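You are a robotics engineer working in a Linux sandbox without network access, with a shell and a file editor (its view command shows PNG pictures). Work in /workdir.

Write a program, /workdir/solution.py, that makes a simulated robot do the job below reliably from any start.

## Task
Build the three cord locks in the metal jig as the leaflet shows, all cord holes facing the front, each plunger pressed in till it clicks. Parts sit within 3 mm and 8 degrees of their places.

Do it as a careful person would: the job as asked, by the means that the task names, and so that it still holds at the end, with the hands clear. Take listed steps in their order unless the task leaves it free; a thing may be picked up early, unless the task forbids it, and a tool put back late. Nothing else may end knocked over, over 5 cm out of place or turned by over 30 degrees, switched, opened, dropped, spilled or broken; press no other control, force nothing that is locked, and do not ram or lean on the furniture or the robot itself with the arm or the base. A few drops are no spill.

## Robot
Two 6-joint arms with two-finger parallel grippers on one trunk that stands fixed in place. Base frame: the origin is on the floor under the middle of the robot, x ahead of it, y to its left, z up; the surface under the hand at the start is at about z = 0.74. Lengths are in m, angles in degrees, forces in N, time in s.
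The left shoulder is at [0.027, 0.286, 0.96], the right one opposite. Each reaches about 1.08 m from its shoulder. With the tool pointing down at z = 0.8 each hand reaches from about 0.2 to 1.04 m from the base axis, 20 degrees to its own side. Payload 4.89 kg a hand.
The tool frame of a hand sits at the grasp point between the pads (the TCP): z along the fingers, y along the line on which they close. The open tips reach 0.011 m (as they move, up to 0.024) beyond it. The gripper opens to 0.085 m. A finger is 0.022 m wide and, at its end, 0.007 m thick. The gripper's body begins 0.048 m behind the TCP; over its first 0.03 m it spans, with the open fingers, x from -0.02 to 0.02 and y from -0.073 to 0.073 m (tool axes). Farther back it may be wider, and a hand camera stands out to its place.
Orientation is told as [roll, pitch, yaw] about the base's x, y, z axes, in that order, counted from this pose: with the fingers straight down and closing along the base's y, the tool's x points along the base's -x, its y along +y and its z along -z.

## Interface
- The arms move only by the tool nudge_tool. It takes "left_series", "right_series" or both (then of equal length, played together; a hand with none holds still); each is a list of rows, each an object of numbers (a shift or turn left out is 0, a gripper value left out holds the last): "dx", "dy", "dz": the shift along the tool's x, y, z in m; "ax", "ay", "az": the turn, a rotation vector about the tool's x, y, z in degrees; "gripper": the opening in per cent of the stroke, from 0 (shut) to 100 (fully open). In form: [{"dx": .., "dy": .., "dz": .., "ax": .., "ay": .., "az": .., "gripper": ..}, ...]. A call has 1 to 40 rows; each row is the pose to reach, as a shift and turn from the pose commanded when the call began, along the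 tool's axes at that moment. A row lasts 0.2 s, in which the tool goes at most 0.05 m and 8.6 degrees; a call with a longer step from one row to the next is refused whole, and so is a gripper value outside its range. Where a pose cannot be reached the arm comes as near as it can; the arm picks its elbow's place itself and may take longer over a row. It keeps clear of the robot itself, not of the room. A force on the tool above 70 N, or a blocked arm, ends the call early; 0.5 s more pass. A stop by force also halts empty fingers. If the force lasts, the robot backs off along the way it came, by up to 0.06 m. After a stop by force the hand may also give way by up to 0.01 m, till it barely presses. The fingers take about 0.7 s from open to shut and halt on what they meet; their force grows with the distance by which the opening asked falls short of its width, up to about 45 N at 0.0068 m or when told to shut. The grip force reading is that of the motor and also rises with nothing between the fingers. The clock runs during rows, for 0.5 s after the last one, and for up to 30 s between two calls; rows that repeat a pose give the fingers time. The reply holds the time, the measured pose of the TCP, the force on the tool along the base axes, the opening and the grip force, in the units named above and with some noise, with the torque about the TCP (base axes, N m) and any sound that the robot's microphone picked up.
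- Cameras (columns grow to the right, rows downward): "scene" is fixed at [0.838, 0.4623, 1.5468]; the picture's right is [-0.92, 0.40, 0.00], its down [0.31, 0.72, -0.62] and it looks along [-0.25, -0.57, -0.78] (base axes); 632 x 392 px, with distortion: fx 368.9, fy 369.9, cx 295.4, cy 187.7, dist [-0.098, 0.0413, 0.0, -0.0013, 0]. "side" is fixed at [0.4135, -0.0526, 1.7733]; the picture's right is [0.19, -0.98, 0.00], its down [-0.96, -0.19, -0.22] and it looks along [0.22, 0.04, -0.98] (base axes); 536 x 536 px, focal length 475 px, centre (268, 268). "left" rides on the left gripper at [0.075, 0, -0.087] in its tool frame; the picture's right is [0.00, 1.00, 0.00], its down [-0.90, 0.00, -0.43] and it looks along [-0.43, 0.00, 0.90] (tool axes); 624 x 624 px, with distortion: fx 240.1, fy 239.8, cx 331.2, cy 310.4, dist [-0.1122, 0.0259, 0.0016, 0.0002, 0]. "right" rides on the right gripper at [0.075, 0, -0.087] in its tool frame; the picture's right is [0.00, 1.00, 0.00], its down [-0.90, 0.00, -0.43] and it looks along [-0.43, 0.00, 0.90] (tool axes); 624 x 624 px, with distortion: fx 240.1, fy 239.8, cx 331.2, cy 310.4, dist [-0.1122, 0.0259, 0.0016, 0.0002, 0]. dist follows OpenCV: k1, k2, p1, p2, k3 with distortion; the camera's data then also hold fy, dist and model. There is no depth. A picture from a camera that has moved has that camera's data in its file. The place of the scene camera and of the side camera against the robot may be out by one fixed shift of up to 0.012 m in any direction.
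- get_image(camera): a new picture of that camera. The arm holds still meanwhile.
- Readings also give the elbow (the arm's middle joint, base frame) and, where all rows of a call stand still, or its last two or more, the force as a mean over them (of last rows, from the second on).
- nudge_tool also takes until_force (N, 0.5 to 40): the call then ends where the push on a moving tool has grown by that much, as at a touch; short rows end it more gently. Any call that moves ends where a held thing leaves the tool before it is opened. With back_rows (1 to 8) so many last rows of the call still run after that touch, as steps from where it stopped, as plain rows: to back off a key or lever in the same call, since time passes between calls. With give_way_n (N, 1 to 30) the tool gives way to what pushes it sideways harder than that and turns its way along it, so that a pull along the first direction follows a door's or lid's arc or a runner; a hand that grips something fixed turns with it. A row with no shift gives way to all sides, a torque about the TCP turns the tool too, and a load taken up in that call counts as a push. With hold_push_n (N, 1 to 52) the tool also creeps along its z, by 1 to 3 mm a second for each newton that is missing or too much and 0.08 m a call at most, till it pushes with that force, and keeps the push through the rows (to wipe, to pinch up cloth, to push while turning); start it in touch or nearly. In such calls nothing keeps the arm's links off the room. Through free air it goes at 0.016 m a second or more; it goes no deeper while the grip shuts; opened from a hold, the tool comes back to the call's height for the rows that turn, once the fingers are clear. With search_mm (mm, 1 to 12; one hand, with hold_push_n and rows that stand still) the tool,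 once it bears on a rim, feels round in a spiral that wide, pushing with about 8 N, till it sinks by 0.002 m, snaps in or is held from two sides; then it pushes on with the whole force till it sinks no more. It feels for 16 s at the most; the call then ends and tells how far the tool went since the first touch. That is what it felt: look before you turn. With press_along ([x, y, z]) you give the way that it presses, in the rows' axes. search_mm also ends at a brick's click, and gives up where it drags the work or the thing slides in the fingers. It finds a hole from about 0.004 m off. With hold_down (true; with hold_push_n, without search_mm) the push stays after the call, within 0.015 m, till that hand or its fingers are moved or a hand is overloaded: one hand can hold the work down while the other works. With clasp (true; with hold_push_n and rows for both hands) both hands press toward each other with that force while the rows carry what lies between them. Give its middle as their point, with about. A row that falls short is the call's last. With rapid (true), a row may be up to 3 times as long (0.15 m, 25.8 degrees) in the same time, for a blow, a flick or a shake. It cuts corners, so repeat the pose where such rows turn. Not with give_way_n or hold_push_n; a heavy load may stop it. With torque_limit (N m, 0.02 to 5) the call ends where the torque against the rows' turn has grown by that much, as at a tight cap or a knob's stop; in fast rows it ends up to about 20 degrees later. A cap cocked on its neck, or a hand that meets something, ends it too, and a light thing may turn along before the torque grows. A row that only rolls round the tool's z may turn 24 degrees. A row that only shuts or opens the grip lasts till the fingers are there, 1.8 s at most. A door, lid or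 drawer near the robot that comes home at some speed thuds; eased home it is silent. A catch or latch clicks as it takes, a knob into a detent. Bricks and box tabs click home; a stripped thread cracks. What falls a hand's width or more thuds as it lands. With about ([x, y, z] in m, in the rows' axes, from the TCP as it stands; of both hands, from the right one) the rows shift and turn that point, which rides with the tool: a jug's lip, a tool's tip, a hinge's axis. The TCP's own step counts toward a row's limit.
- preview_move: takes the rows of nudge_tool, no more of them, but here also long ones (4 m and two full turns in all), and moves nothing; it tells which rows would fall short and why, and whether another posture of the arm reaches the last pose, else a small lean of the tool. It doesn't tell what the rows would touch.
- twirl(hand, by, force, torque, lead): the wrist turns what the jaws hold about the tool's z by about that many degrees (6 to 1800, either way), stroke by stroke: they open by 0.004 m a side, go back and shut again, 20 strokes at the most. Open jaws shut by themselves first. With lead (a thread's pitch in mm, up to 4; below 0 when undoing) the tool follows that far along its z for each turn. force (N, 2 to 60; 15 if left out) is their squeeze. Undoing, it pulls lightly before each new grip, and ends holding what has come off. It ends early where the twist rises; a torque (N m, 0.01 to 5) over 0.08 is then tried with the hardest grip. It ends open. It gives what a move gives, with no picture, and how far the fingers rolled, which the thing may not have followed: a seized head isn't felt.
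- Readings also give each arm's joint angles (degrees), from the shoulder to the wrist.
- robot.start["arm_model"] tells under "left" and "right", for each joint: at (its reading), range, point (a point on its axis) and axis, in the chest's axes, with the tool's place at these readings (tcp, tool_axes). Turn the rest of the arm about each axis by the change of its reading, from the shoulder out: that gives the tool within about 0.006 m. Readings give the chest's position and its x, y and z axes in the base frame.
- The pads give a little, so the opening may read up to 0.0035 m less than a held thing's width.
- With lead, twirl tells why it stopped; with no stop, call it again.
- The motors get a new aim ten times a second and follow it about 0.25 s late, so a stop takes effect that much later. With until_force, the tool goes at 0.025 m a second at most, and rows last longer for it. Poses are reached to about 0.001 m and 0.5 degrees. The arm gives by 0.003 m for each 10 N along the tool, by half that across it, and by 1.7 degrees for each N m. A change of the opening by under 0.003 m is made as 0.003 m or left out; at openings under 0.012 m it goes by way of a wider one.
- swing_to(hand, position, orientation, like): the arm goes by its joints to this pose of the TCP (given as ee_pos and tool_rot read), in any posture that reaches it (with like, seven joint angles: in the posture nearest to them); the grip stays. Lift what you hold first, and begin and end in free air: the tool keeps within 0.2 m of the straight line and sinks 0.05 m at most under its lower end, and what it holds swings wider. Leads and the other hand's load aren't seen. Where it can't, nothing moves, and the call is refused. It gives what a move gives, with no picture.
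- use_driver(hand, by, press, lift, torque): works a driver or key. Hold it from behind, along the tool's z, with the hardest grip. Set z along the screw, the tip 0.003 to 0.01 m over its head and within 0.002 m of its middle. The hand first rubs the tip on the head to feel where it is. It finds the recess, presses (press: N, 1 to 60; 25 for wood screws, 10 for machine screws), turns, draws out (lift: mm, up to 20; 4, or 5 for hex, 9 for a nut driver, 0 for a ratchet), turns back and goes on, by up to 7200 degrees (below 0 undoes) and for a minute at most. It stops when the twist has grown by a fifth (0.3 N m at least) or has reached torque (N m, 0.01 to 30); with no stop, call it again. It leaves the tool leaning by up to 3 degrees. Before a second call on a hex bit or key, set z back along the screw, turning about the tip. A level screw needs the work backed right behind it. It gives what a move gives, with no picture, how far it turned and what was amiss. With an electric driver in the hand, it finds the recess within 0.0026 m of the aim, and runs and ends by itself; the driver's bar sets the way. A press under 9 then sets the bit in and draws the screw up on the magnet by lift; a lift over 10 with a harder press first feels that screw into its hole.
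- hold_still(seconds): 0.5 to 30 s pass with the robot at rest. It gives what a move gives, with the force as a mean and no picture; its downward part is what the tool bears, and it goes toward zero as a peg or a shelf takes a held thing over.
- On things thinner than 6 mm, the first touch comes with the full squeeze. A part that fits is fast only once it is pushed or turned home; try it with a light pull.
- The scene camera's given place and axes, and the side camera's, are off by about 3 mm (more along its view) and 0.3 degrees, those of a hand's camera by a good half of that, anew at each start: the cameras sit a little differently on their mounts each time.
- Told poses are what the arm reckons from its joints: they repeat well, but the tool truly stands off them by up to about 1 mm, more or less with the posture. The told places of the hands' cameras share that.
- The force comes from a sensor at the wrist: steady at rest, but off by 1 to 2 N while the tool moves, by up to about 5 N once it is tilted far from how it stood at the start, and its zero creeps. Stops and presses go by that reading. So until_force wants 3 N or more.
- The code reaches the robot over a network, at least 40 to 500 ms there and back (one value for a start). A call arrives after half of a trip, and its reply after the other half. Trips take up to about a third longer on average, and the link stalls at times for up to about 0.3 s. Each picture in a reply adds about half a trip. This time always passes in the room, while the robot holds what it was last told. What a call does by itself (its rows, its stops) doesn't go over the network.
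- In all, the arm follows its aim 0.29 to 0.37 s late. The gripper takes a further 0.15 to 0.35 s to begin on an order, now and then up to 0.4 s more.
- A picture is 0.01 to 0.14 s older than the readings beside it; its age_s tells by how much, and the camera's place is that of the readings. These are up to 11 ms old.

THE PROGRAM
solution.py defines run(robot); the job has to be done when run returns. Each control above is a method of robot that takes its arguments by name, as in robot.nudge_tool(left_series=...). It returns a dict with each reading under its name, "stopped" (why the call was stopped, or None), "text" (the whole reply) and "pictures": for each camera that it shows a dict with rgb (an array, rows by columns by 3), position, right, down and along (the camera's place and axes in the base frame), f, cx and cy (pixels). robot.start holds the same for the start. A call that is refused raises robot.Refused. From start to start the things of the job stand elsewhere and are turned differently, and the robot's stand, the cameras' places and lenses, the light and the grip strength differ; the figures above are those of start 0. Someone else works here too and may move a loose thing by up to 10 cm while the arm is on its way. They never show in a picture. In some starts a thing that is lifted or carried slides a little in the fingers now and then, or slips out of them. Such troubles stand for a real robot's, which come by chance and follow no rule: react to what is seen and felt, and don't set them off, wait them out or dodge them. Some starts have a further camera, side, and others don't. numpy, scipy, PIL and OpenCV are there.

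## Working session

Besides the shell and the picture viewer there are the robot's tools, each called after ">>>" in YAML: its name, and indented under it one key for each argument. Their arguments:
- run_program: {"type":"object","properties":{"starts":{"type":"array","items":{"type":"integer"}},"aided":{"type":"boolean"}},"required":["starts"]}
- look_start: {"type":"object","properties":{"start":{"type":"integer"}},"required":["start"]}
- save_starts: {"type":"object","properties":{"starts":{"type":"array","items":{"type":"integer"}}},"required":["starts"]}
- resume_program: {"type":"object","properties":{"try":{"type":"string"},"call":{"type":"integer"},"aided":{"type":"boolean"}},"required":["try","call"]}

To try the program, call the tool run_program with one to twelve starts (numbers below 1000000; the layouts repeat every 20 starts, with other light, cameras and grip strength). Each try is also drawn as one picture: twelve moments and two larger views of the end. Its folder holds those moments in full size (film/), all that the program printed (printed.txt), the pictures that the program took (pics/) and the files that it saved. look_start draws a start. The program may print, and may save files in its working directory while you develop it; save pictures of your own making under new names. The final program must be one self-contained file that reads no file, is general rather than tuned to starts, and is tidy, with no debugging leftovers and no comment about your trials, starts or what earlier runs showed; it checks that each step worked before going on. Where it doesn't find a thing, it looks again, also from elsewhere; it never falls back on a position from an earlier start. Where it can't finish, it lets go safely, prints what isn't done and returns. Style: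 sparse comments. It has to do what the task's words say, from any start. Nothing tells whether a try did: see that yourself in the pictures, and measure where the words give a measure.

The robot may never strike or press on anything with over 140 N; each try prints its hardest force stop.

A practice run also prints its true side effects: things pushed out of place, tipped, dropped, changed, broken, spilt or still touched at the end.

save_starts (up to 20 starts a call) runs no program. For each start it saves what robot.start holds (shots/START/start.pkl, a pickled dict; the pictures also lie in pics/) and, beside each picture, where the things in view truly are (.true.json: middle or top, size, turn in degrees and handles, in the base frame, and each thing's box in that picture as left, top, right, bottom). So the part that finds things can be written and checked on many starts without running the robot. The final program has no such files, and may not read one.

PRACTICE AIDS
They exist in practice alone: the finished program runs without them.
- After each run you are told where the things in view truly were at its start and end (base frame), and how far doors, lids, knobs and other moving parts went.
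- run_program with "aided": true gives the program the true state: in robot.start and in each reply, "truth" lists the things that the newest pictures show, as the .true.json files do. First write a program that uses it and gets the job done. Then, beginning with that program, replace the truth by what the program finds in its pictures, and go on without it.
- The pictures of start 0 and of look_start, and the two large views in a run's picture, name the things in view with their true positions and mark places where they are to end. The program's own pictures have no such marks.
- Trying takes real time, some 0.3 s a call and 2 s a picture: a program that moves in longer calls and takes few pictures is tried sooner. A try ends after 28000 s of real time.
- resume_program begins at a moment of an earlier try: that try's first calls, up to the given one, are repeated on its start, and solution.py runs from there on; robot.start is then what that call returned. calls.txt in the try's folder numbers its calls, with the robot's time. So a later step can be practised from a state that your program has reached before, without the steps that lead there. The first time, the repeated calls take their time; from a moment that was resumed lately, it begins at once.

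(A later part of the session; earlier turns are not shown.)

```bash
cd /workdir && cat src/30_jig.py src/40_parts.py src/45_measure.py
```

```text
# ---------------------------------------------------------------- the jig

JIG_BACK, JIG_FRONT, JIG_SIDE = 24.15 * MM, -36.15 * MM, 105.15 * MM
LABEL_BACK, LABEL_FRONT, LABEL_SIDE = -18.75 * MM, -31.15 * MM, 16.75 * MM
POCKET_RADIUS = 11.5 * MM


class Jig:
    """Origin on the top face at the middle pocket, x away from the labels."""

    def __init__(self, origin, yaw):
        self.origin, self.yaw = np.array(origin, float), yaw
        self.axes = turn(np.radians(yaw) * UP)

    def place(self, points):
        return self.origin + np.asarray(points) @ self.axes.T

    def local(self, points):
        return (points - self.origin) @ self.axes

    def box(self, front, back, side, depth, y=0.0, margin=0.0):
        return self.place([(u, v, w) for u in (front - margin, back + margin)
                           for v in y + np.linspace(-1, 1, 5) * (side + margin) for w in (0, -depth)])

    def pocket(self, colour):
        return self.place([0, POCKETS[colour], -POCKET_DEPTH])


def on_jig(local, margin=0.0):
    x, y = local[..., 0], local[..., 1]
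    return (x > JIG_FRONT - margin) & (x < JIG_BACK + margin) & (abs(y) < JIG_SIDE + margin)


def on_label(local, colour, margin=0.0):
    x, y = local[..., 0], local[..., 1]
    return (x > LABEL_FRONT - margin) & (x < LABEL_BACK + margin) & (abs(y - POCKETS[colour]) < LABEL_SIDE + margin)


def jig_outline():
    """Points on the edges of the top face, each with the way in which the picture darkens."""
    points, outward = [], []

    def line(a, b, normal, count):
        points.extend(np.linspace(a, b, count))
        outward.extend([normal] * count)

    line((JIG_BACK, -0.095), (JIG_BACK, 0.095), (1, 0), 40)
    line((JIG_FRONT, -0.095), (JIG_FRONT, 0.095), (-1, 0), 40)
    for side in (1, -1):
        line((-0.028, side * JIG_SIDE), (0.016, side * JIG_SIDE), (0, side), 12)
    for y in POCKETS.values():
        line((LABEL_BACK, y - 0.015), (LABEL_BACK, y + 0.015), (-1, 0), 8)
        line((LABEL_FRONT, y - 0.015), (LABEL_FRONT, y + 0.015), (1, 0), 8)
        for side in (1, -1):
            line((-0.029, y + side * LABEL_SIDE), (-0.021, y + side * LABEL_SIDE), (0, -side), 4)
    return np.pad(points, ((0, 0), (0, 1))), np.pad(outward, ((0, 0), (0, 1))).astype(float)


def spot_jig(view):
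    """Match score and rough place of the jig in one picture."""
    step = 2 * MM
    grid = plane([0.68, 0.0, TABLE + JIG_HEIGHT], 0.46, step)
    uv, seen = view.locate(grid)
    image = np.where(seen[..., None], sample(view.rgb, uv), np.float32(GREY))
    best = 0.0, None
    for yaw in range(-24, 25, 3):
        local = Jig([0, 0, 0], yaw).local(plane([0, 0, 0], 0.124, step))
        pattern = np.full(local.shape, GREY, np.float32)
        pattern[on_jig(local)] = 215
        for colour, paint in (("red", (185, 70, 80)), ("black", (80, 80, 85)), ("teal", (70, 135, 145))):
            pattern[on_label(local, colour)] = paint
        mask = on_jig(local, 8 * MM).astype(np.float32)
        score = cv2.matchTemplate(image, blur(pattern, 0.7), cv2.TM_CCOEFF_NORMED, mask=mask)
        score = np.where(abs(score) < 0.999, score, 0)
        at = np.unravel_index(score.argmax(), score.shape)
        if score[at] > best[0]:
            best = score[at], Jig(grid[at[0] + len(local) // 2, at[1] + len(local) // 2], yaw)
    return best


def calibrate(views, jig):
    """The jig's place as this arm reckons it, the camera's mount error and the share of edges that agree."""
    points, outward = jig_outline()
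    first = np.r_[jig.origin, np.radians(jig.yaw), np.zeros(6)]
    spread = np.r_[0.05, 0.05, 1 * MM, 0.2, [2 * MM] * 3, [0.004] * 3]
    images = [blur(view.grey, 0.6) for view in views]

    def apply(x):
        for view in views:
            view.remount(x[4:])
        return Jig(x[:3], np.degrees(x[3]))

    def misses(x):
        world = apply(x).place(points)
        return np.concatenate([((view.project(world[use]) - found[use]) * normal[use]).sum(1)
                               for view, (found, normal, use) in zip(views, marks)])

    x = first
    for reach in (9, 6, 4, 3, 2, 2):
        jig = apply(x)
        world, marks, expected = jig.place(points), [], 0
        for view, image in zip(views, images):
            found, normal, clear = find_edges(image, view, world, outward @ jig.axes.T, reach, 8)
            seen = view.locate(world)[1]
            marks.append((found, normal, clear & seen))
            expected += seen.sum()
        x = solve(misses, x, first, spread, reach / 6)
    return apply(x), x[4:], (abs(misses(x)) < 0.6).sum() / max(expected, 200)


def table_colour(views, jig):
    spots = plane(jig.place([-0.09, 0, -JIG_HEIGHT]), 0.14, 8 * MM)
    spots = spots[~on_jig(jig.local(spots), 15 * MM)]
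    looks = [(view, *view.locate(spots)) for view in views]
    return np.median(np.concatenate([sample(view.raw, uv)[seen] for view, uv, seen in looks]), 0)
# ---------------------------------------------------------------- the parts

# Cylinders as (radius, from, to) along the axis, counted from the part's middle.
SHAPES = {"barrel": np.array([(10.5, -16.5, 16.5)]) * MM,
          "plunger": np.array([(7.0, -15.0, 6.0), (9.7, 6.0, 14.5)]) * MM,
          "spring": np.array([(6.0, -7.0, 7.0)]) * MM}
HOLE_LEVEL = {"barrel": 7.5 * MM, "plunger": -6.5 * MM}
BORE_RADIUS = 7.5 * MM
PLUNGER_SLOPE = 8.0


class Part:
    """The axis points to the barrel's mouth or the plunger's head; hole is the cord hole's direction."""

    def __init__(self, kind, colour, centre, axis=UP, hole=None):
        self.kind, self.colour, self.hole = kind, colour, hole
        self.centre, self.axis = np.array(centre, float), unit(np.array(axis, float))
        self.shape = SHAPES[kind]
        self.radius, self.half = self.shape[:, 0].max(), -self.shape[0, 1]
        self.name = f"{colour} {kind}" if colour else kind

    @property
    def tilt(self):
        return np.degrees(np.arccos(np.clip(self.axis[2], -1, 1)))

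    @property
    def foot(self):
        return self.centre - self.half * self.axis

    def moved(self, rotation, shift):
        hole = None if self.hole is None else rotation @ self.hole
        return Part(self.kind, self.colour, rotation @ self.centre + shift, rotation @ self.axis, hole)

    def spokes(self, angles, zero=None):
        """Unit vectors round the axis, counted from the direction nearest to zero."""
        zero = np.eye(3)[abs(self.axis).argmin()] if zero is None else zero
        side = unit(np.cross(self.axis, zero))
        angles = np.radians(angles)[..., None]
        return np.cos(angles) * np.cross(side, self.axis) + np.sin(angles) * side

    def rims(self, count=20):
        spokes = self.spokes(np.arange(count) * 360 / count)
        return [np.concatenate([self.centre + r * spokes + h * self.axis for h in ends]) for r, *ends in self.shape]

    def outline(self, view):
        """Points of the part on its outline in that view, and their outward directions."""
        eye, points, outward, owner = view.origin - self.centre, [], [], []
        for index, (radius, low, high) in enumerate(self.shape):
            graze = np.degrees(np.arccos(min(1.0, radius / np.linalg.norm(np.cross(eye, self.axis)))))
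            levels = np.arange(low + 1.5 * MM, high - 1 * MM, 1.5 * MM)
            for spoke in self.spokes(np.array([graze, -graze]), eye):
                points += list(radius * spoke + levels[:, None] * self.axis)
                outward += [spoke] * len(levels)
            angles = np.arange(-175.0, 180, 10)
            for level, way in ((low, -self.axis), (high, self.axis)):
                facing = (eye - level * self.axis) @ way > 0
                for spoke in self.spokes(angles[(abs(angles) > graze) == facing], eye):
                    tangent = np.cross(self.axis, spoke)
                    normal = unit(np.cross(tangent, eye))
                    points.append(radius * spoke + level * self.axis)
                    outward.append(normal * np.sign(normal @ (spoke + way)))
            owner += [index] * (len(points) - len(owner))
        points, outward = self.centre + np.array(points), np.array(outward)
        hulls = [cv2.convexHull(view.project(rim).astype(np.float32)) for rim in self.rims()]
        bare = [all(k == index or cv2.pointPolygonTest(hull, tuple(uv), True) < -1 for k, hull in enumerate(hulls))
                for index, uv in zip(owner, view.project(points))]
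        return points[bare], outward[bare]


def attitudes(kind, colour, spot, floors):
    """The ways in which such a part can rest at a spot on any of these floors."""
    part = Part(kind, colour, spot)
    for floor in floors:
        for axis in [UP, -UP] if kind == "plunger" else [UP]:
            yield Part(kind, colour, [*spot[:2], floor + part.half], axis)
        slope = np.radians(PLUNGER_SLOPE) if kind == "plunger" else 0.0
        for yaw in range(0, 360 if kind == "plunger" else 180, 20):
            axis = np.cos(slope) * heading(yaw) + np.sin(slope) * UP
            yield Part(kind, colour, [*spot[:2], floor + part.shape[0, 0] + part.half * np.sin(slope)], axis)


def match_shape(views, guesses, layer, slack):
    """Slides each guess over the level plane; gives the one whose outline best holds the layer's patch."""
    step, size = 1 * MM, 50
    middle = np.mean([guess.centre for guess in guesses], 0)
    grid = plane(middle, size * step + slack, step)
    patches = []
    for view in views:
        uv, seen = view.locate(grid)
        ray = unit(view.origin - middle)
        if ray[2] > 0.45 and view.locate(plane(middle, 8 * MM, 8 * MM))[1].all():
            patches.append((view, np.float32((2 * sample(view.layers[layer], uv) - 1) * seen * ray[2])))
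    best = 0.0, None
    for guess in guesses if patches else []:
        gain = 0.0
        for view, patch in patches:
            shadow = np.zeros((2 * size + 1,) * 2, np.uint8)
            for rim in guess.rims():
                ray = rim - view.origin
                flat = view.origin + ray * (middle[2] - view.origin[2]) / ray[:, 2:]
                corners = np.int32(np.round(16 * ((flat - middle)[:, 1::-1] / step + size)))
                cv2.fillConvexPoly(shadow, cv2.convexHull(corners), 1, shift=4)
            gain = gain + cv2.matchTemplate(patch, np.float32(shadow), cv2.TM_CCORR)
        at = np.unravel_index(gain.argmax(), gain.shape)
        if gain[at] > best[0]:
            best = gain[at], guess.moved(np.eye(3), np.r_[np.array(at) * step - slack, 0])
    return best[1]


def fit_outline(views, part, spread, visible=lambda view, points: view.locate(points)[1], axes=np.eye(3)):
    """Refines a barrel's or plunger's pose on its edges; spread is the doubt along and about the axes."""
    def posed(x):
        rotation = turn(axes @ x[3:])
        return rotation, part.centre + axes @ x[:3] - rotation @ part.centre

    def misses(x):
        rotation, shift = posed(x)
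        return np.concatenate([((view.project(points @ rotation.T + shift) - found) * normal).sum(1)
                               for view, points, found, normal in marks])

    blend = {"red": (1, -1, 0), "teal": (-1, -0.3, 1.3), "black": (-0.3, -0.59, -0.11)}[part.colour]
    images = [blur(view.rgb @ np.float32(blend), 0.6) for view in views]
    x = np.zeros(6)
    for reach in (6, 4, 3, 2):
        rotation, shift = posed(x)
        marks, expected = [], 0
        for view, image in zip(views, images):
            points, outward = part.moved(rotation, shift).outline(view)
            found, normal, clear = find_edges(image, view, points, outward, reach, 6)
            seen = visible(view, points)
            use = clear & seen
            marks.append((view, ((points - shift) @ rotation)[use], found[use], normal[use]))
            expected += seen.sum()
        x = solve(misses, x, 0.0, spread, reach / 4)
    return part.moved(*posed(x)), (abs(misses(x)) < 1.2).sum() / max(expected, 20)


def distinct(views, part, layer):
    """By how much the layer is stronger within the part's outline than round it; the median over the views."""
    scores = []
    for view in views:
        if view.locate(plane(part.centre, 8 * MM, 8 * MM))[1].all():
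            points, outward = part.outline(view)
            inside, outside = (sample(view.layers[layer], view.project(points + gap * MM * outward)) for gap in (-2.5, 4))
            scores.append(inside.mean() - outside.mean())
    return np.median(scores) if scores else 0.0
def identify(views, rough, floors):
    """The part of that colour, or the spring, that the views show near a rough one; or None."""
    if rough.kind == "spring":
        return identify_spring(views, rough, floors)
    guesses = [guess for kind in HOLE_LEVEL for guess in attitudes(kind, rough.colour, rough.centre, floors)]
    part = match_shape(views, guesses, rough.colour, 14 * MM)
    if part is None or distinct(views, part, part.colour) < 0.5:
        return None
    part, _ = fit_outline(views, part, np.r_[4 * MM, 4 * MM, 0.3 * MM, 0.01, 0.01, 0.2])
    return finish(views, part)
```

```bash
cd /workdir && cat src/50_scene.py src/60_arm.py
```

```text
# ---------------------------------------------------------------- the scene

BLOCK_HEIGHT, CLUTTER_HEIGHT = 12 * MM, 32 * MM
LEAFLET_LEAN = np.radians(25)
CELL = 2.5 * MM


def disc(radius):
    return cv2.getStructuringElement(cv2.MORPH_ELLIPSE, (2 * round(radius / CELL) + 1,) * 2)


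def grow(mask, radius):
    return cv2.dilate(np.uint8(mask), disc(radius)) > 0


def shrink(mask, radius):
    return ~grow(~mask, radius)


def peaks(score, least, most):
    """Cells of the highest few tops, at least 2 cm apart."""
    score, found = score.copy(), []
    while score.max() > least and len(found) < most:
        at = np.unravel_index(score.argmax(), score.shape)
        found.append(at)
        cv2.circle(score, (int(at[1]), int(at[0])), round(0.02 / CELL), 0, -1)
    return found


class Scene:
    """What stands on the table: heights to keep clear of, and the loose parts."""

    def __init__(self, views, jig):
        self.jig = jig
        self.table = jig.origin[2] - JIG_HEIGHT
        self.grid = plane(jig.place([0, 0, -JIG_HEIGHT]), 0.52, CELL)[60:-40]
        local = jig.local(self.grid)
        table, mat, wood, lines, count = vote(views, ("table", "mat", "wood", "lines"), self.grid)
        block = vote(views, ["wood"], self.grid + BLOCK_HEIGHT * UP)[0] > 0.55
        self.block = grow(shrink(ndimage.binary_fill_holes(shrink(grow(block, 0.01), 0.01)), 0.012), 0.012)
        known = grow(self.block | (mat > 0.5), 0.012) | on_jig(local, 0.012)
        self.leaflet = self.behind_lines((lines > 0.45) & ~known & (local[..., 0] > 0.08))
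        self.floor = self.table + np.maximum(self.block * BLOCK_HEIGHT, on_jig(local) * JIG_HEIGHT)
        self.open = (count >= 2) & ~grow(self.leaflet, 8 * MM) & (abs(local[..., :2]) < [0.34, 0.47]).all(-1)
        self.parts = self.find_plastic(views)
        self.parts += self.find_springs(views, self.parts)
        clutter = (table + mat + wood < 0.3) & ~self.block & ~on_jig(local, 0.01)
        for part in self.parts:
            clutter &= np.linalg.norm((self.grid - part.centre)[..., :2], axis=-1) > 0.024
        self.gaps = [(height, self.gap_to(mask)) for height, mask in (
            (BLOCK_HEIGHT, self.block), (JIG_HEIGHT, on_jig(local)), (CLUTTER_HEIGHT, shrink(clutter, CELL)))]
        self.leaflet_gap = self.gap_to(self.leaflet)

    @staticmethod
    def behind_lines(lines):
        """All that lies behind a long straight foot line across the table."""
        mask = np.zeros(lines.shape, np.uint8)
        for slope in np.arange(-14, 15):
            stick = cv2.line(np.zeros((29, 45), np.uint8), (0, 14 - slope), (44, 14 + slope), 1)
            mask |= cv2.morphologyEx(np.uint8(lines), cv2.MORPH_OPEN, stick, borderValue=0)
        for row in range(1, len(mask)):
            mask[row] |= ndimage.maximum_filter1d(mask[row - 1], 1 if row % 5 else 3)
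        return mask > 0

    @staticmethod
    def gap_to(mask):
        return np.minimum(cv2.distanceTransform(np.uint8(~mask), cv2.DIST_L2, 5), 1000) * CELL

    def at(self, image, points):
        return sample(np.float32(image), ((points - self.grid[0, 0]) / CELL)[..., 1::-1])

    def floors(self, spot):
        """The levels on which a part near this spot may rest."""
        near = self.at(self.floor - self.table, plane(spot, 0.015, 0.005))
        levels = [0.0] * int(near.min() < 1 * MM)
        if near.max() > 14 * MM:
            levels += [JIG_HEIGHT - POCKET_DEPTH, JIG_HEIGHT]
        elif near.max() > 1 * MM:
            levels += [BLOCK_HEIGHT - 4 * MM, BLOCK_HEIGHT]
        return self.table + np.array(levels)

    def find_plastic(self, views):
        votes = np.max([vote(views, POCKETS, self.grid + h * UP)[:3] for h in (0.01, 0.02, 0.03)], 0)
        parts = []
        for colour, share in zip(POCKETS, votes):
            score = (blur(share, 1.5) - 0.8 * blur(share, 10)) * self.open
            for cell in peaks(score, 0.22, 5):
                spot = self.grid[cell]
                guesses = [g for kind in HOLE_LEVEL for g in attitudes(kind, colour, spot, self.floors(spot))]
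                part = match_shape(views, guesses, colour, 14 * MM)
                if part and distinct(views, part, colour) > 0.5 and not self.near(part.centre, 0.018, parts):
                    parts.append(part)
        return parts

    def find_springs(self, views, plastic):
        wire, calm, count = vote(views, ("wire", "calm"), self.grid + 7 * MM * UP)
        share = wire * count / (calm * count + 0.7)
        ring = disc(0.024) - np.pad(disc(0.017), 3)
        share = blur(share, 1.2)
        score = (share - 0.8 * cv2.dilate(share, ring)) * self.open
        self.dbg = score
        return [Part("spring", None, self.grid[cell] + 7 * MM * UP) for cell in peaks(score, 0.25, 6)
                if not self.near(self.grid[cell], 0.018, plastic)]

    def near(self, spot, reach, parts=None):
        return [part for part in (self.parts if parts is None else parts)
                if np.linalg.norm((part.centre - spot)[:2]) < reach]

    def room(self, points, radii=0.0, ignore=None):
        """The gap between each ball and the nearest thing on the table."""
        height = points[..., 2] - self.table
        upright = points - np.maximum(height, 0)[..., None] * np.tan(LEAFLET_LEAN) * self.jig.axes[:, 0]
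        gap = self.at(self.leaflet_gap, upright) * np.cos(LEAFLET_LEAN)
        for top, gaps in self.gaps:
            gap = np.minimum(gap, np.hypot(self.at(gaps, points), np.maximum(height - top, 0)))
        for part in self.parts:
            if part is not ignore:
                along = (points - part.centre) @ part.axis
                across = np.linalg.norm(np.cross(points - part.centre, part.axis), axis=-1)
                gap = np.minimum(gap, np.hypot(np.maximum(abs(along) - part.half, 0), np.maximum(across - part.radius, 0)))
        return gap - radii
# ---------------------------------------------------------------- the arms

FINGER, STROKE, PAD = 24 * MM, 85 * MM, 11 * MM
YAW_LIMIT = 115.0


class Pose:
    """A hand's place: the point between the shut fingertips, the yaw, and the lean toward the camera's side."""

    def __init__(self, tip, yaw, lean=0.0):
        self.tip, self.yaw, self.lean = np.array(tip, float), float(yaw), float(lean)
        self.axes = tool_axes([0, -lean, yaw])

    def raised(self, by):
        return Pose(self.tip + by * UP, self.yaw, self.lean)

    def steps_to(self, other, length, angle):
        swing = np.hypot(other.yaw - self.yaw, other.lean - self.lean)
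        travel = np.linalg.norm(other.tip - self.tip) + FINGER * np.radians(abs(other.lean - self.lean))
        return int(max(travel / length, swing / angle)) + 1

    def toward(self, other, share):
        return Pose(*(a + share * (b - a) for a, b in zip((self.tip, self.yaw, self.lean), (other.tip, other.yaw, other.lean))))

    def take(self, part):
        return part.moved(self.axes.T, -self.tip @ self.axes)

    def give(self, held):
        return held.moved(self.axes, self.tip)

    def bringing(self, point, target):
        """The same attitude, with this point of the hand at the target."""
        return Pose(target - self.axes @ point, self.yaw, self.lean)


def hand_balls(opening):
    """The gripper and its camera as balls (x, y, z, radius) about the fingertips."""
    gap = opening / MM / 2
    side = [(x, gap + 3.5, z, 4.5) for x in (-7.5, 0, 7.5) for z in (-4, -12, -20)]
    side += [(-5, gap + 11, -32, 10), (5, gap + 11, -32, 10), (0, gap + 17, -47, 15), (0, 50, -72, 23), (0, 50, -95, 23)]
    middle = [(0, 0, -95, 25), (0, 0, -125, 42), (0, 0, -165, 42), (0, 0, -210, 45), (0, 0, -266, 60), (80, 0, -122, 22)]
    return np.array(side + [(x, -y, z, r) for x, y, z, r in side] + middle) * MM


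class Arm:
    def __init__(self, robot, side):
        self.robot, self.side, self.sign = robot, side, 1 if side == "left" else -1
        model = robot.start["arm_model"][side]
        self.base = robot.start["chest position"] + np.array(model["point"][0]) @ robot.start["chest axes"]
        self.mount, self.white, self.jig, self.held = np.zeros(6), None, None, None
        self.read(robot.start)

    def read(self, reply):
        rpy = reply[self.side + "_tool_rot"]
        self.tcp, self.axes = np.array(reply[self.side + "_ee_pos"]), tool_axes(rpy)
        self.pose = Pose(self.tcp + FINGER * self.axes[:, 2], rpy[2], -rpy[1])
        self.pose.axes = self.axes
        self.width = reply[self.side + "_width"]

    def wrist(self, pose):
        """Where the forearm ends."""
        joint = pose.tip - 0.266 * pose.axes[:, 2]
        span = (joint - self.base)[:2]
        outward = heading(bearing(span) + self.sign * np.degrees(np.arcsin(min(1, 0.134 / np.linalg.norm(span)))))
        across = np.cross(UP, outward)
        return joint - 0.1 * unit(np.cross(pose.axes[:, 2], across)) + self.sign * 0.134 * across

    def reaches(self, pose):
        return abs(pose.yaw) <= YAW_LIMIT and 0.25 < np.linalg.norm(self.wrist(pose) - self.base) < 0.808

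    def room(self, scene, poses, opening, ignore=None):
        """The least gap that the hand, the wrist and a held part keep in these poses."""
        balls = hand_balls(opening)
        if self.held:
            balls = np.r_[balls, np.pad(np.concatenate(self.held.rims(6)), ((0, 0), (0, 1)))]
        points = np.array([np.r_[pose.tip + balls[:, :3] @ pose.axes.T, [self.wrist(pose)]] for pose in poses])
        return scene.room(points, np.r_[balls[:, 3], 0.05], ignore).min()

    def play(self, poses, opening=None, **options):
        rows = []
        for pose in poses:
            shift = (pose.tip - FINGER * pose.axes[:, 2] - self.tcp) @ self.axes
            swing = Rotation.from_matrix(self.axes.T @ pose.axes).as_rotvec(degrees=True)
            rows.append(dict(zip(("dx", "dy", "dz", "ax", "ay", "az"), map(float, np.r_[shift, swing]))))
            if opening is not None:
                rows[-1]["gripper"] = float(100 * min(opening / STROKE, 1))
        reply = self.robot.nudge_tool(**{self.side + "_series": rows}, **options)
        self.read(reply)
        if self.held and ("left the tool" in str(reply["stopped"]) or self.width < self.held.radius):
            name, self.held = self.held.name, None
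            raise Trouble(f"the {name} slipped out of the fingers")
        return reply

    def follow(self, *goals, opening=None):
        """Eases through the goals in free air."""
        path, last = [], self.pose
        for goal in goals:
            count = last.steps_to(goal, 0.018 if self.held else 0.028, 5.2)
            shares = np.arange(1, count + 1) / count
            path += [last.toward(goal, s * s * (3 - 2 * s)) for s in shares] + [goal]
            last = goal
        for first in range(0, len(path), 40):
            if self.play(path[first:first + 40], opening)["stopped"]:
                raise Trouble(f"the {self.side} arm was stopped on its way")
        if np.linalg.norm(self.pose.tip - last.tip) > 8 * MM:
            raise Trouble(f"the {self.side} arm fell short")

    def settle(self, goal):
        for _ in range(3):
            if np.linalg.norm((self.pose.tip - goal.tip)[:2]) < 0.4 * MM and self.pose.steps_to(goal, 1.5 * MM, 0.6) == 1:
                return
            self.follow(goal)

    def feel_down(self, goal, force=5.0, step=2 * MM):
        """Goes to the goal till the tool touches; gives the reply."""
        start, count = self.pose, min(self.pose.steps_to(goal, step, 2.0), 39)
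        return self.play([start.toward(goal, (k + 1) / count) for k in range(count)] + [goal], until_force=force)

    def grip(self, opening):
        self.play([self.pose] * 3, opening)

    def picture(self):
        return self.robot.get_image(camera=self.side)["pictures"][self.side]

    def look(self):
        return View(self.picture(), self.mount, self.white, self.jig)
```

```bash
cd /workdir && cat src/70_hands.py src/80_job.py dev/hook.py dev/stub.py dev/data.py dev/ed.py dev/build.py
```

```text
# ---------------------------------------------------------------- moving parts about

GRIP_DEPTH = {"barrel": 14 * MM, "plunger": 10 * MM, "spring": 7 * MM}
GRIP_OPENING = {"barrel": 0.0, "plunger": 0.0, "spring": 8.5 * MM}
TURN_GRIP = {"barrel": 8 * MM, "plunger": 4.5 * MM, "spring": 3 * MM}
PLAY = 16 * MM


def crowding(room):
    """A cost, in degrees of yaw, for passing close to things."""
    return 40 * max(0.0, 1 - room / (9 * MM)) + 400 * max(0.0, 1 - room / (3 * MM))


def top_grasps(part):
    """Upright hands on the part, each with a cost; best with the cord hole toward the camera."""
    if abs(part.axis[2]) > 0.7:
        tip = part.centre + (part.half - GRIP_DEPTH[part.kind]) * UP
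        best = 0.0 if part.hole is None else wrap(bearing(part.hole), 180)
        for yaw in best + np.arange(-210, 211, 6):
            off = 0.0 if part.hole is None else abs(wrap(yaw - best, 180))
            yield off + 0.1 * abs(yaw), Pose(tip, yaw), 2 * part.radius
    else:
        middle = part.centre + (6 * MM if part.kind == "plunger" else 0) * part.axis
        tip = middle - (part.radius - 2.5 * MM) * UP
        for quarter in range(-3, 4):
            yaw = bearing(part.axis) + 90 * quarter
            if quarter % 2:
                yield 60.0, Pose([*part.centre[:2], tip[2]], yaw), 2 * part.half
            else:
                yield 0.1 * abs(yaw), Pose(tip, yaw), 2 * part.radius


def turning_grasps(part):
    """Leaning hands from which a quarter turn stands a lying part up or lays an inverted one down.

    Each comes with the lean that it ends in. The hand leans less toward its camera than away from it.
    """
    if abs(part.axis[2]) < 0.7:
        ends = [part.axis, -part.axis] if part.kind == "spring" else [part.axis]
        ways = [(end, unit(UP - end[2] * end), bearing(-end), np.degrees(np.arccos(end[2])), part.radius) for end in ends]
    else:
        ways = [(UP, -heading(yaw), yaw, 90.0, part.shape[0, 0]) for yaw in range(-180, 180, 15)]
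    for end, side, yaw, swing, radius in ways:
        corner = part.centre + (part.half - TURN_GRIP[part.kind]) * end - (radius - 2 * MM) * side
        for way in (1, -1):
            pose = Pose(corner, wrap(yaw + 90 - 90 * way), way * swing / 2 - 7)
            pose.tip += PAD * np.sign(pose.axes[:, 0] @ side) * pose.axes[:, 0]
            yield 0.1 * abs(pose.yaw), pose, 2 * radius, pose.lean - way * swing


class Hands:
    """Both arms over the table: looking, picking up and putting down."""

    def __init__(self, robot):
        self.arms = [Arm(robot, "left"), Arm(robot, "right")]
        self.arm, self.scene = None, None

    def use(self, arm):
        for other in self.arms:
            if other is not arm and self.arm in (other, None):
                self.park(other)
        self.arm = arm

    def park(self, arm):
        self.travel(Pose([0.45, 0.45 * arm.sign, TABLE + 0.24], 0), STROKE, arm)

    def travel(self, goal, opening=None, arm=None):
        """Goes over to the goal, as low as the things on the way allow."""
        arm = arm or self.arm
        start, widest = arm.pose, max(arm.width, opening or 0)
        for level in max(start.tip[2], goal.tip[2]) + np.arange(0, 0.2, 0.008):
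            over = [pose.raised(level - pose.tip[2]) for pose in (start, goal)]
            count = over[0].steps_to(over[1], 8 * MM, 5.0)
            way = [over[0].toward(over[1], k / count) for k in range(count + 1)]
            if self.scene is None or arm.room(self.scene, way, widest) > 7.5 * MM:
                break
        if level - start.tip[2] > 1 * MM and opening is not None and abs(opening - arm.width) > 3 * MM:
            arm.follow(over[0])
        rises = [over[0]] * int(level - arm.pose.tip[2] > 1 * MM)
        arm.follow(*rises, *[over[1]] * int(level - goal.tip[2] > 1 * MM), goal, opening=opening)

    def set_up(self):
        """Finds the jig and calibrates each hand's camera on it."""
        for arm in self.arms:
            self.use(arm)
            for x, y, yaw in ((0.54, 0.1, 0), (0.62, 0.0, 0), (0.5, 0.22, -15), (0.48, -0.1, 10), (0.62, 0.25, 0)):
                self.travel(Pose([x, y * arm.sign, TABLE + 0.2], yaw * arm.sign, 15), STROKE)
                view = arm.look()
                score, jig = spot_jig(view)
                if score > 0.55 and self.calibrate(view, jig):
                    break
            else:
                raise Trouble("the jig was not found")

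    def calibrate(self, first, jig):
        arm, views = self.arm, [first]
        jig, _, agreement = calibrate(views, jig)
        if agreement < 0.6:
            return False
        for ahead, height, yaw, lean in ((0.0, 0.09, 0, 0), (0.03, 0.05, 65, 0), (0.01, 0.05, 0, 25),
                                         (0.02, 0.05, 0, -12), (0.03, 0.05, -65, 0)):
            yaw = jig.yaw + yaw * arm.sign
            pose = Pose(jig.origin + ahead * heading(yaw) + height * UP, yaw, lean)
            while not arm.reaches(pose):
                pose.tip += 0.01 * unit((arm.base - pose.tip) * [1, 1, 0])
            self.travel(pose)
            views.append(arm.look())
        jig, mount, agreement = calibrate(views, jig)
        if agreement > 0.7:
            arm.jig, arm.mount, arm.white = jig, mount, table_colour(views, jig)
        return agreement > 0.7

    def survey(self, shift=0.0):
        """Looks over the whole work area with both cameras."""
        views = []
        for arm in sorted(self.arms, key=lambda arm: arm is not self.arm):
            self.use(arm)
            for x, y, lean in ((-0.08, -0.03, 0), (0.07, 0.03, 20), (0.07, 0.17, 20), (0.07, 0.32, 20), (-0.06, 0.33, 0), (-0.08, 0.17, 0)):
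                spot = arm.jig.place([x - abs(shift), (y + shift) * arm.sign, 0.125])
                self.travel(Pose(spot, arm.jig.yaw, lean), STROKE)
                views.append(arm.look())
        self.scene = Scene(views, self.arm.jig)

    def vantage(self, spot, yaw, back=0.035):
        """Takes a close picture of a spot from about that side."""
        options = []
        for swing in (0, -15, 15, -30, 30):
            for height in np.arange(0.03, 0.13, 0.01):
                pose = Pose(spot - back * heading(yaw + swing) + height * UP, yaw + swing)
                if self.arm.reaches(pose) and self.arm.room(self.scene, [pose], STROKE) > 12 * MM:
                    options.append((height + abs(swing) * 1.2 * MM, pose))
                    break
        if not options:
            raise Trouble("no clear view")
        self.travel(min(options, key=lambda option: option[0])[1], STROKE)
        return self.arm.look()

    def examine(self, rough, views=None):
        """The part near that place as close pictures show it, or None; the scene is brought up to date."""
        if views is None:
            views = [self.vantage(rough.centre, yaw) for yaw in sorted((-45, 45), key=lambda y: abs(y - self.arm.pose.yaw))]
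        lift = self.arm.jig.origin[2] - self.scene.jig.origin[2]
        part = identify(views, rough, self.scene.floors(rough.centre) + lift)
        self.scene.parts = [p for p in self.scene.parts if p is not rough] + [part] * bool(part)
        return part, views

    def choose(self, part, grasps, least=0.0):
        """The best grasp that the working arm reaches, as pose, opening and the rest; or None."""
        options = []
        for cost, pose, width, *rest in grasps:
            if self.arm.reaches(pose) and self.arm.reaches(pose.raised(0.04)):
                for play, extra in ((PLAY, 0), (PLAY / 2, 12)):
                    room = self.arm.room(self.scene, [pose, pose.raised(0.02)], width + play, part)
                    if room > least:
                        options.append((cost + extra + crowding(room), (pose, width + play, *rest)))
        return min(options, key=lambda option: option[0])[1] if options else None

    def pick(self, part, views, grasps, least=-3 * MM):
        """Takes the part after a last look; gives what else the grasp tells."""
        arm = self.arm
        grasp = self.choose(part, grasps(part), least)
        if grasp is None:
            raise Trouble(f"the fingers have no room at the {part.name}")
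        over = grasp[0].raised(0.03)
        while arm.room(self.scene, [over], STROKE) < 9 * MM and over.tip[2] < TABLE + 0.15:
            over = over.raised(0.005)
        self.travel(over, STROKE)
        seen, _ = self.examine(part, views + [arm.look()])
        if not seen or seen.kind != part.kind or abs(seen.tilt - part.tilt) > 30:
            raise Trouble(f"the {part.name} is no longer as it was")
        alike = [g for g in grasps(seen) if abs(g[1].yaw - over.yaw) < 25 and abs(g[1].lean - over.lean) < 25]
        pose, opening, *rest = self.choose(seen, alike, least - 2 * MM) or (None, None)
        if pose is None:
            raise Trouble(f"the fingers have no room at the {part.name}")
        over = pose.raised(over.tip[2] - pose.tip[2])
        arm.follow(over)
        arm.grip(opening)
        if arm.feel_down(pose, 6.0, 3 * MM)["stopped"]:
            raise Trouble(f"the fingers met something at the {part.name}")
        arm.grip(GRIP_OPENING[part.kind])
        if not opening - PLAY - 4 * MM < arm.width < opening - PLAY / 2 + 3 * MM:
            raise Trouble(f"the fingers did not close on the {part.name}")
        self.scene.parts.remove(seen)
        arm.held = arm.pose.take(seen)
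        arm.held.centre[1] = 0.0
        return rest

    def release(self):
        arm = self.arm
        part, arm.held = arm.pose.give(arm.held), None
        arm.grip(arm.width + 10 * MM)
        arm.follow(arm.pose.raised(0.03))
        self.scene.parts.append(part)
        return part

    def put_down(self, lean, suits=lambda part: True):
        """Sets the held part on a free spot in front of the jig, with the hand at that lean."""
        arm, scene = self.arm, self.scene
        spots = plane(arm.jig.place([-0.16, 0, -JIG_HEIGHT]), 0.24, 0.02)[7:-7].reshape(-1, 3)
        free = scene.room(spots)
        cost = np.linalg.norm(spots - arm.pose.tip, axis=1) - 6 * np.minimum(free, 0.07)
        for spot in spots[np.argsort(cost)[:120]]:
            for yaw in sorted(range(-90, 91, 30), key=lambda yaw: abs(yaw - arm.pose.yaw) + abs(yaw)):
                pose = Pose(spot, yaw, lean).bringing(arm.held.centre, spot)
                pose = pose.raised(spot[2] - np.concatenate(pose.give(arm.held).rims())[:, 2].min())
                if (arm.reaches(pose) and arm.reaches(pose.raised(0.05))
                        and arm.room(scene, [pose], arm.width + PLAY) > 12 * MM and suits(pose.give(arm.held))):
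                    arm.follow(arm.pose.raised(0.015))
                    self.travel(pose.raised(0.012))
                    arm.feel_down(pose.raised(-3 * MM), 4.0, 1.5 * MM)
                    return self.release()
        raise Trouble("no free spot on the table")
# ---------------------------------------------------------------- the job

BARREL_LENGTH, BORE_DEPTH, SPRING_LENGTH = 33 * MM, 29 * MM, 14 * MM
PLUNGER_TRAVEL = 13 * MM
STEPS = [(kind, colour) for kind in ("barrel", "spring", "plunger") for colour in POCKETS]


class Job(Hands):
    def __init__(self, robot):
        super().__init__(robot)
        self.done = set()
        self.seats = {colour: np.array([0, y, -POCKET_DEPTH]) for colour, y in POCKETS.items()}

    def seat(self, colour):
        """The middle of that barrel's foot in its pocket."""
        return self.arm.jig.place(self.seats[colour])

    def take_arm_for(self, spot):
        self.use(min(self.arms, key=lambda arm: max(np.linalg.norm(arm.base - spot), 0.78) - 0.001 * (arm is self.arm)))

    def find(self, kind, colour):
        """A loose part of that sort as seen from close by, with the pictures."""
        colour = None if kind == "spring" else colour
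        built = [self.seat(c) for k, c in self.done if k == "barrel"]
        loose = [part for part in self.scene.parts if part.colour == colour
                 and all(np.linalg.norm((part.centre - seat)[:2]) > 0.012 for seat in built)]
        for rough in sorted(loose, key=lambda part: part.kind != kind):
            self.take_arm_for(rough.centre)
            part, views = self.examine(rough)
            if part and part.kind == kind:
                return part, views
        raise Trouble(f"no loose {colour or 'steel'} {kind} was found")

    def fetch(self, kind, colour):
        """Ends with the part upright in a hand that reaches its place."""
        for _ in range(6):
            part, views = self.find(kind, colour)
            other = self.arms[self.arm.sign > 0]
            if part.tilt < 40:
                self.pick(part, views, top_grasps)
                if self.arm.reaches(Pose(self.seat(colour) + 0.06 * UP, 0)):
                    return
                self.put_down(0, lambda part: np.linalg.norm(other.base - part.centre) < np.linalg.norm(self.arm.base - part.centre))
            elif self.choose(part, turning_grasps(part), 4 * MM):
                self.put_down(*self.pick(part, views, turning_grasps, 2 * MM))
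            else:
                self.pick(part, views, top_grasps)
                self.put_down(0, lambda part: self.choose(part, turning_grasps(part), 10 * MM))
        raise Trouble(f"the {part.name} could not be stood up")

    def upright_at(self, foot):
        """The pose that stands the held part on that point with its cord hole to the front."""
        held = self.arm.held
        lean = np.degrees(np.arctan2(-held.axis[0], -held.axis[2]))
        off = 0.0 if held.hole is None else wrap(bearing(Pose(foot, 0, lean).axes @ held.hole), 180)
        return Pose(foot, self.arm.jig.yaw - off, lean).bringing(held.foot, foot)

    def line_up(self, foot):
        """Hovers there till the pictures show that the part sits in the fingers as reckoned."""
        arm = self.arm
        arm.follow(arm.pose.raised(0.015))
        self.travel(self.upright_at(foot))
        for _ in range(4):
            arm.held = in_hand(arm.look(), arm.pose, arm.held)
            goal = self.upright_at(foot)
            steady = arm.pose.steps_to(goal, 1.5 * MM, 3.0) == 1
            arm.settle(goal)
            if steady:
                return
        raise Trouble(f"the {arm.held.name} does not keep still in the fingers")

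    def insert(self, mouth, depth):
        """Lowers the held part into an opening till it touches, and feels about if it lands on the rim."""
        arm = self.arm
        self.line_up(mouth + 5 * MM * UP)
        arm.feel_down(self.upright_at(mouth - (depth + 4 * MM) * UP), 5.0, 1.5 * MM)
        if mouth[2] - arm.pose.give(arm.held).foot[2] < depth / 2:
            arm.play([arm.pose] * 2, hold_push_n=8, search_mm=5)
            if mouth[2] - arm.pose.give(arm.held).foot[2] < depth / 2:
                raise Trouble(f"the {arm.held.name} did not go in")

    def press(self, force):
        reply = self.arm.feel_down(self.arm.pose.raised(-0.02), force, 1 * MM)
        return any(sound in str(reply.get("heard")) for sound in ("snap", "click"))

    def install(self, kind, colour):
        self.fetch(kind, colour)
        seat = self.seat(colour)
        if kind == "barrel":
            self.insert(self.arm.jig.pocket(colour) + POCKET_DEPTH * UP, POCKET_DEPTH)
        elif kind == "spring":
            self.insert(seat + BARREL_LENGTH * UP, SPRING_LENGTH - GRIP_DEPTH[kind])
        else:
            self.insert(seat + BARREL_LENGTH * UP, PLUNGER_TRAVEL)
            if not self.press(20.0):
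                raise Trouble(f"the {colour} plunger did not click")
        part = self.release()
        if kind == "spring":
            self.scene.parts.remove(part)
        self.inspect(kind, colour)

    def inspect(self, kind, colour):
        arm, seat = self.arm, self.seat(colour)
        if kind == "spring":
            self.travel(Pose(seat + [0.075, 0, 0.06], 0), STROKE)
            arm.look()
        else:
            for yaw in (0, 35):
                self.vantage(seat + 0.02 * UP, yaw)
        self.done.add((kind, colour))

    def let_go(self):
        arm = self.arm
        arm.follow(arm.pose.raised(0.02))
        if arm.held:
            self.put_down(arm.pose.lean)
        arm.grip(arm.width + 10 * MM)
        arm.follow(arm.pose.raised(0.03))

    def build(self):
        self.set_up()
        self.survey()
        for step in STEPS:
            for attempt in range(3):
                try:
                    self.install(*step)
                    break
                except Trouble as trouble:
                    print(f"{trouble}; looking again")
                    self.let_go()
                    self.survey()
        self.park(self.arm)


def run(robot):
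    Job(robot).build()
# ======== practice only
import pickle, inspect as _inspect
_N = [0]; _T = [None]
def _where():
    return [f.function for f in _inspect.stack()[2:9] if f.function not in ("<listcomp>", "look", "picture")]
def _picture(self):
    o = self.robot.get_image(camera=self.side)
    p = o["pictures"][self.side]; _T[0] = o.get("truth"); _N[0] += 1
    w = _where()
    d = dict(p); d["rgb"] = cv2.imencode(".png", p["rgb"])[1]
    h = self.held
    d.update(tip=self.pose.tip, axes=self.axes, yaw=self.pose.yaw, lean=self.pose.lean, width=self.width, side=self.side, truth=_T[0], where=w, mount=self.mount, white=self.white,
             jig=self.jig and (self.jig.origin, self.jig.yaw), held=h and (h.kind, h.colour, h.centre, h.axis, h.hole), step=_STEP[0], rough=_ROUGH[0])
    pickle.dump(d, open("p%03d.pkl" % _N[0], "wb"))
    return p
Arm.picture = _picture
_STEP = [None]; _ROUGH = [None]
def _wrap(cls, name, before):
    f = getattr(cls, name)
    def g(self, *a, **k):
        before(self, *a, **k); return f(self, *a, **k)
    g.__name__ = name; setattr(cls, name, g)
_wrap(Job, "install", lambda s, *a: _STEP.__setitem__(0, a))
_wrap(Hands, "examine", lambda s, r, *a: _ROUGH.__setitem__(0, (r.kind, r.colour, r.centre, r.axis)))
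_LOG = open("log.txt", "w")
_play = Arm.play
def _play2(self, poses, opening=None, **o):
    w = _where(); held = self.held and self.held.name
    r = self.robot.nudge_tool
    try:
        return _play(self, poses, opening, **o)
    finally:
        g = poses[-1]; R = _LAST[0]
        _LOG.write("%6.1f p%d %s %s rows%d held=%s tip %s yaw %.1f lean %.1f err %s w %.1f F %s %s %s %s\n" % (R["t"], _N[0], self.side[0], "<".join(x for x in w[:4] if x not in ("g", "_play2")), len(poses), held, np.round(self.pose.tip * 1e3, 1), self.pose.yaw, self.pose.lean,
            np.round((self.pose.tip - g.tip) * 1e3, 1), self.width * 1e3, np.round(R[self.side + "_force"], 1), o or "", (R["stopped"] or "")[:150], R.get("heard") or "")); _LOG.flush()
Arm.play = _play2
_LAST = [None]
_read = Arm.read
def _read2(self, reply):
    _LAST[0] = reply; _read(self, reply)
Arm.read = _read2
def _true(kind, colour, near, reach=0.02):
    c = [t for t in _T[0] if "cord lock " + kind in t["name"] and (colour or "") in t["name"] and np.linalg.norm(np.array(t["centre"]) - near) < reach]
    return min(c, key=lambda t: np.linalg.norm(np.array(t["centre"]) - near)) if c else None
def finish(views, part):
    t = _true(part.kind, part.colour, part.centre)
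    if t is None: print("no truth", part.name, part.centre); return part
    if part.kind == "barrel" and t["tilt"] > 135: part.axis = -UP
    if part.kind == "barrel" and 45 < t["tilt"] < 135 and part.axis @ heading(t["yaw"] - 90) < 0: part.axis = -part.axis
    if t["tilt"] < 20: part.hole = heading(t["yaw"] + 90); part.axis = UP.copy()
    return part
def identify_spring(views, rough, floors):
    t = _true("spring", None, rough.centre)
    if t is None: return None
    return Part("spring", None, t["centre"], UP if not 45 < t["tilt"] < 135 else heading(t["yaw"] + 90))
def in_hand(view, pose, held):
    t = _true(held.kind, held.colour, pose.give(held).centre)
    if t is None: raise Trouble("not in hand")
    c = (np.array(t["centre"]) - pose.tip) @ pose.axes
    new = Part(held.kind, held.colour, held.centre, held.axis, None if held.hole is None else heading(t["yaw"] + 90) @ pose.axes)
    d = (c - held.centre) * 1e3; dy = 0 if held.hole is None else wrap(bearing(new.hole) - bearing(held.hole), 180)
    _LOG.write("INHAND %s %s tilt %s turn %.1f\n" % (held.name, np.round(d, 1), t["tilt"], dy))
    if np.linalg.norm(d) > 2 or abs(dy) > 3 or 2 < t["tilt"] < 178:
        print("slid", held.name, np.round(d, 1), t["tilt"], round(dy)); new.centre = c * [1, 0, 1]
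    return new
import pickle, cv2, numpy as np, glob
from PIL import Image
def load(f):
    d=pickle.load(open(f,'rb'))
    if 'pictures' in d: return list(d['pictures'].values())[0]
    if d['rgb'].ndim<3: d['rgb']=cv2.imdecode(d['rgb'],cv2.IMREAD_COLOR)
    return d
def sheet(ims,out,cols=4,size=None):
    h,w=ims[0].shape[:2]
    if size: h,w=int(h*size/w),size
    W=np.zeros(((len(ims)+cols-1)//cols*h,cols*w,3),'u1')
    for i,m in enumerate(ims):
        m=np.clip(m,0,255).astype('u1')
        if m.ndim==2: m=np.dstack([m]*3)
        W[i//cols*h:i//cols*h+h,i%cols*w:i%cols*w+w]=cv2.resize(m,(w,h),interpolation=cv2.INTER_AREA if m.shape[1]>w else cv2.INTER_CUBIC)
    Image.fromarray(W).save(out)
import sys; sys.path.insert(0,'/workdir/dev'); sys.path.insert(0,'/workdir')
import build
S=build.module()
np.set_printoptions(precision=2,suppress=True,linewidth=200)
SETS=sorted(glob.glob('/workdir/runs/007_start*')+glob.glob('/workdir/runs/008_start*'),key=lambda d:int(d.split('start')[-1])%20)
def survey_views(d,tags=('find','s0','s1','s2','s3','c0','c1','c2','c3')):
    C=pickle.load(open('/workdir/dev/calib.pkl','rb')); J,T=pickle.load(open(d+'/truth.pkl','rb'))
    jig=S.Jig(J,0); out=[]; seen={}
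    for a in ('left','right'):
        m=C[d,a][2] if np.linalg.norm(C[d,a][0]-J)<0.01 else np.zeros(6)
        ps=[load(f'{d}/{a}_{k}.pkl') for k in tags]
        for p in ps:
            for t in p['truth']: seen[t['name'],round(t['centre'][0],2),round(t['centre'][1],2)]=t
        vs=[S.View(p,m) for p in ps]
        white=S.table_colour(vs,jig)
        out+=[S.View(p,m,white,jig) for p in ps]
    return jig,out,list(seen.values())
def true_part(t):
    n=t['name'].split(); kind=n[-1]; col=n[0] if kind!='spring' else None
    return kind,col,np.array(t['centre']),t['tilt'],t['yaw']
def crop(v,c,half=0.035,size=160,layer=None,parts=(),gamma=0.8):
    uv=v.project(np.array(c)); h=max(8,int(half*240/np.linalg.norm(v.origin-c)))
    src=v.rgb if layer is None else np.dstack([v.layers[layer]*255]*3)
    k=size/(2*h); M=np.array([[-k,0,size/2+k*uv[0]],[0,-k,size/2+k*uv[1]]])
    im=cv2.warpAffine(np.float32(src),M,(size,size),flags=cv2.INTER_CUBIC)
    im=(255*(np.clip(im,0,255)/255)**gamma).astype('u1').copy()
    for p in parts:
        P=p.outline(v)[0] if hasattr(p,'outline') else p
        for q in v.project(P)@M[:,:2].T+M[:,2]: cv2.circle(im,(int(round(q[0])),int(round(q[1]))),0,(255,255,0))
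    return im
import glob
def sub(n,a,b,count=1):
    f=glob.glob(f'/workdir/src/{n}*.py')[0] if len(str(n))<=2 else n
    s=open(f).read(); assert s.count(a)>=1,(f,a); assert count!=1 or s.count(a)==1,('many',f,a); open(f,'w').write(s.replace(a,b))
def between(n,a,b,new):
    """replace from the start of a up to (not including) b; b=None: to the end"""
    f=glob.glob(f'/workdir/src/{n}*.py')[0]; s=open(f).read(); i=s.index(a); j=len(s) if b is None else s.index(b,i+1); open(f,'w').write(s[:i]+new+s[j:])
import glob, sys, types
def source(extra=()):
    return '\n\n'.join(open(f).read().rstrip('\n')+'\n' for f in sorted(glob.glob('/workdir/src/*.py'))+list(extra))
def module():
    m=types.ModuleType('S'); open('/tmp/S.py','w').write(source()); exec(compile(source(),'/tmp/S.py','exec'),m.__dict__); sys.modules['S']=m; return m
if __name__=='__main__':
    open('/workdir/solution.py','w').write(source(sys.argv[1:]))
```

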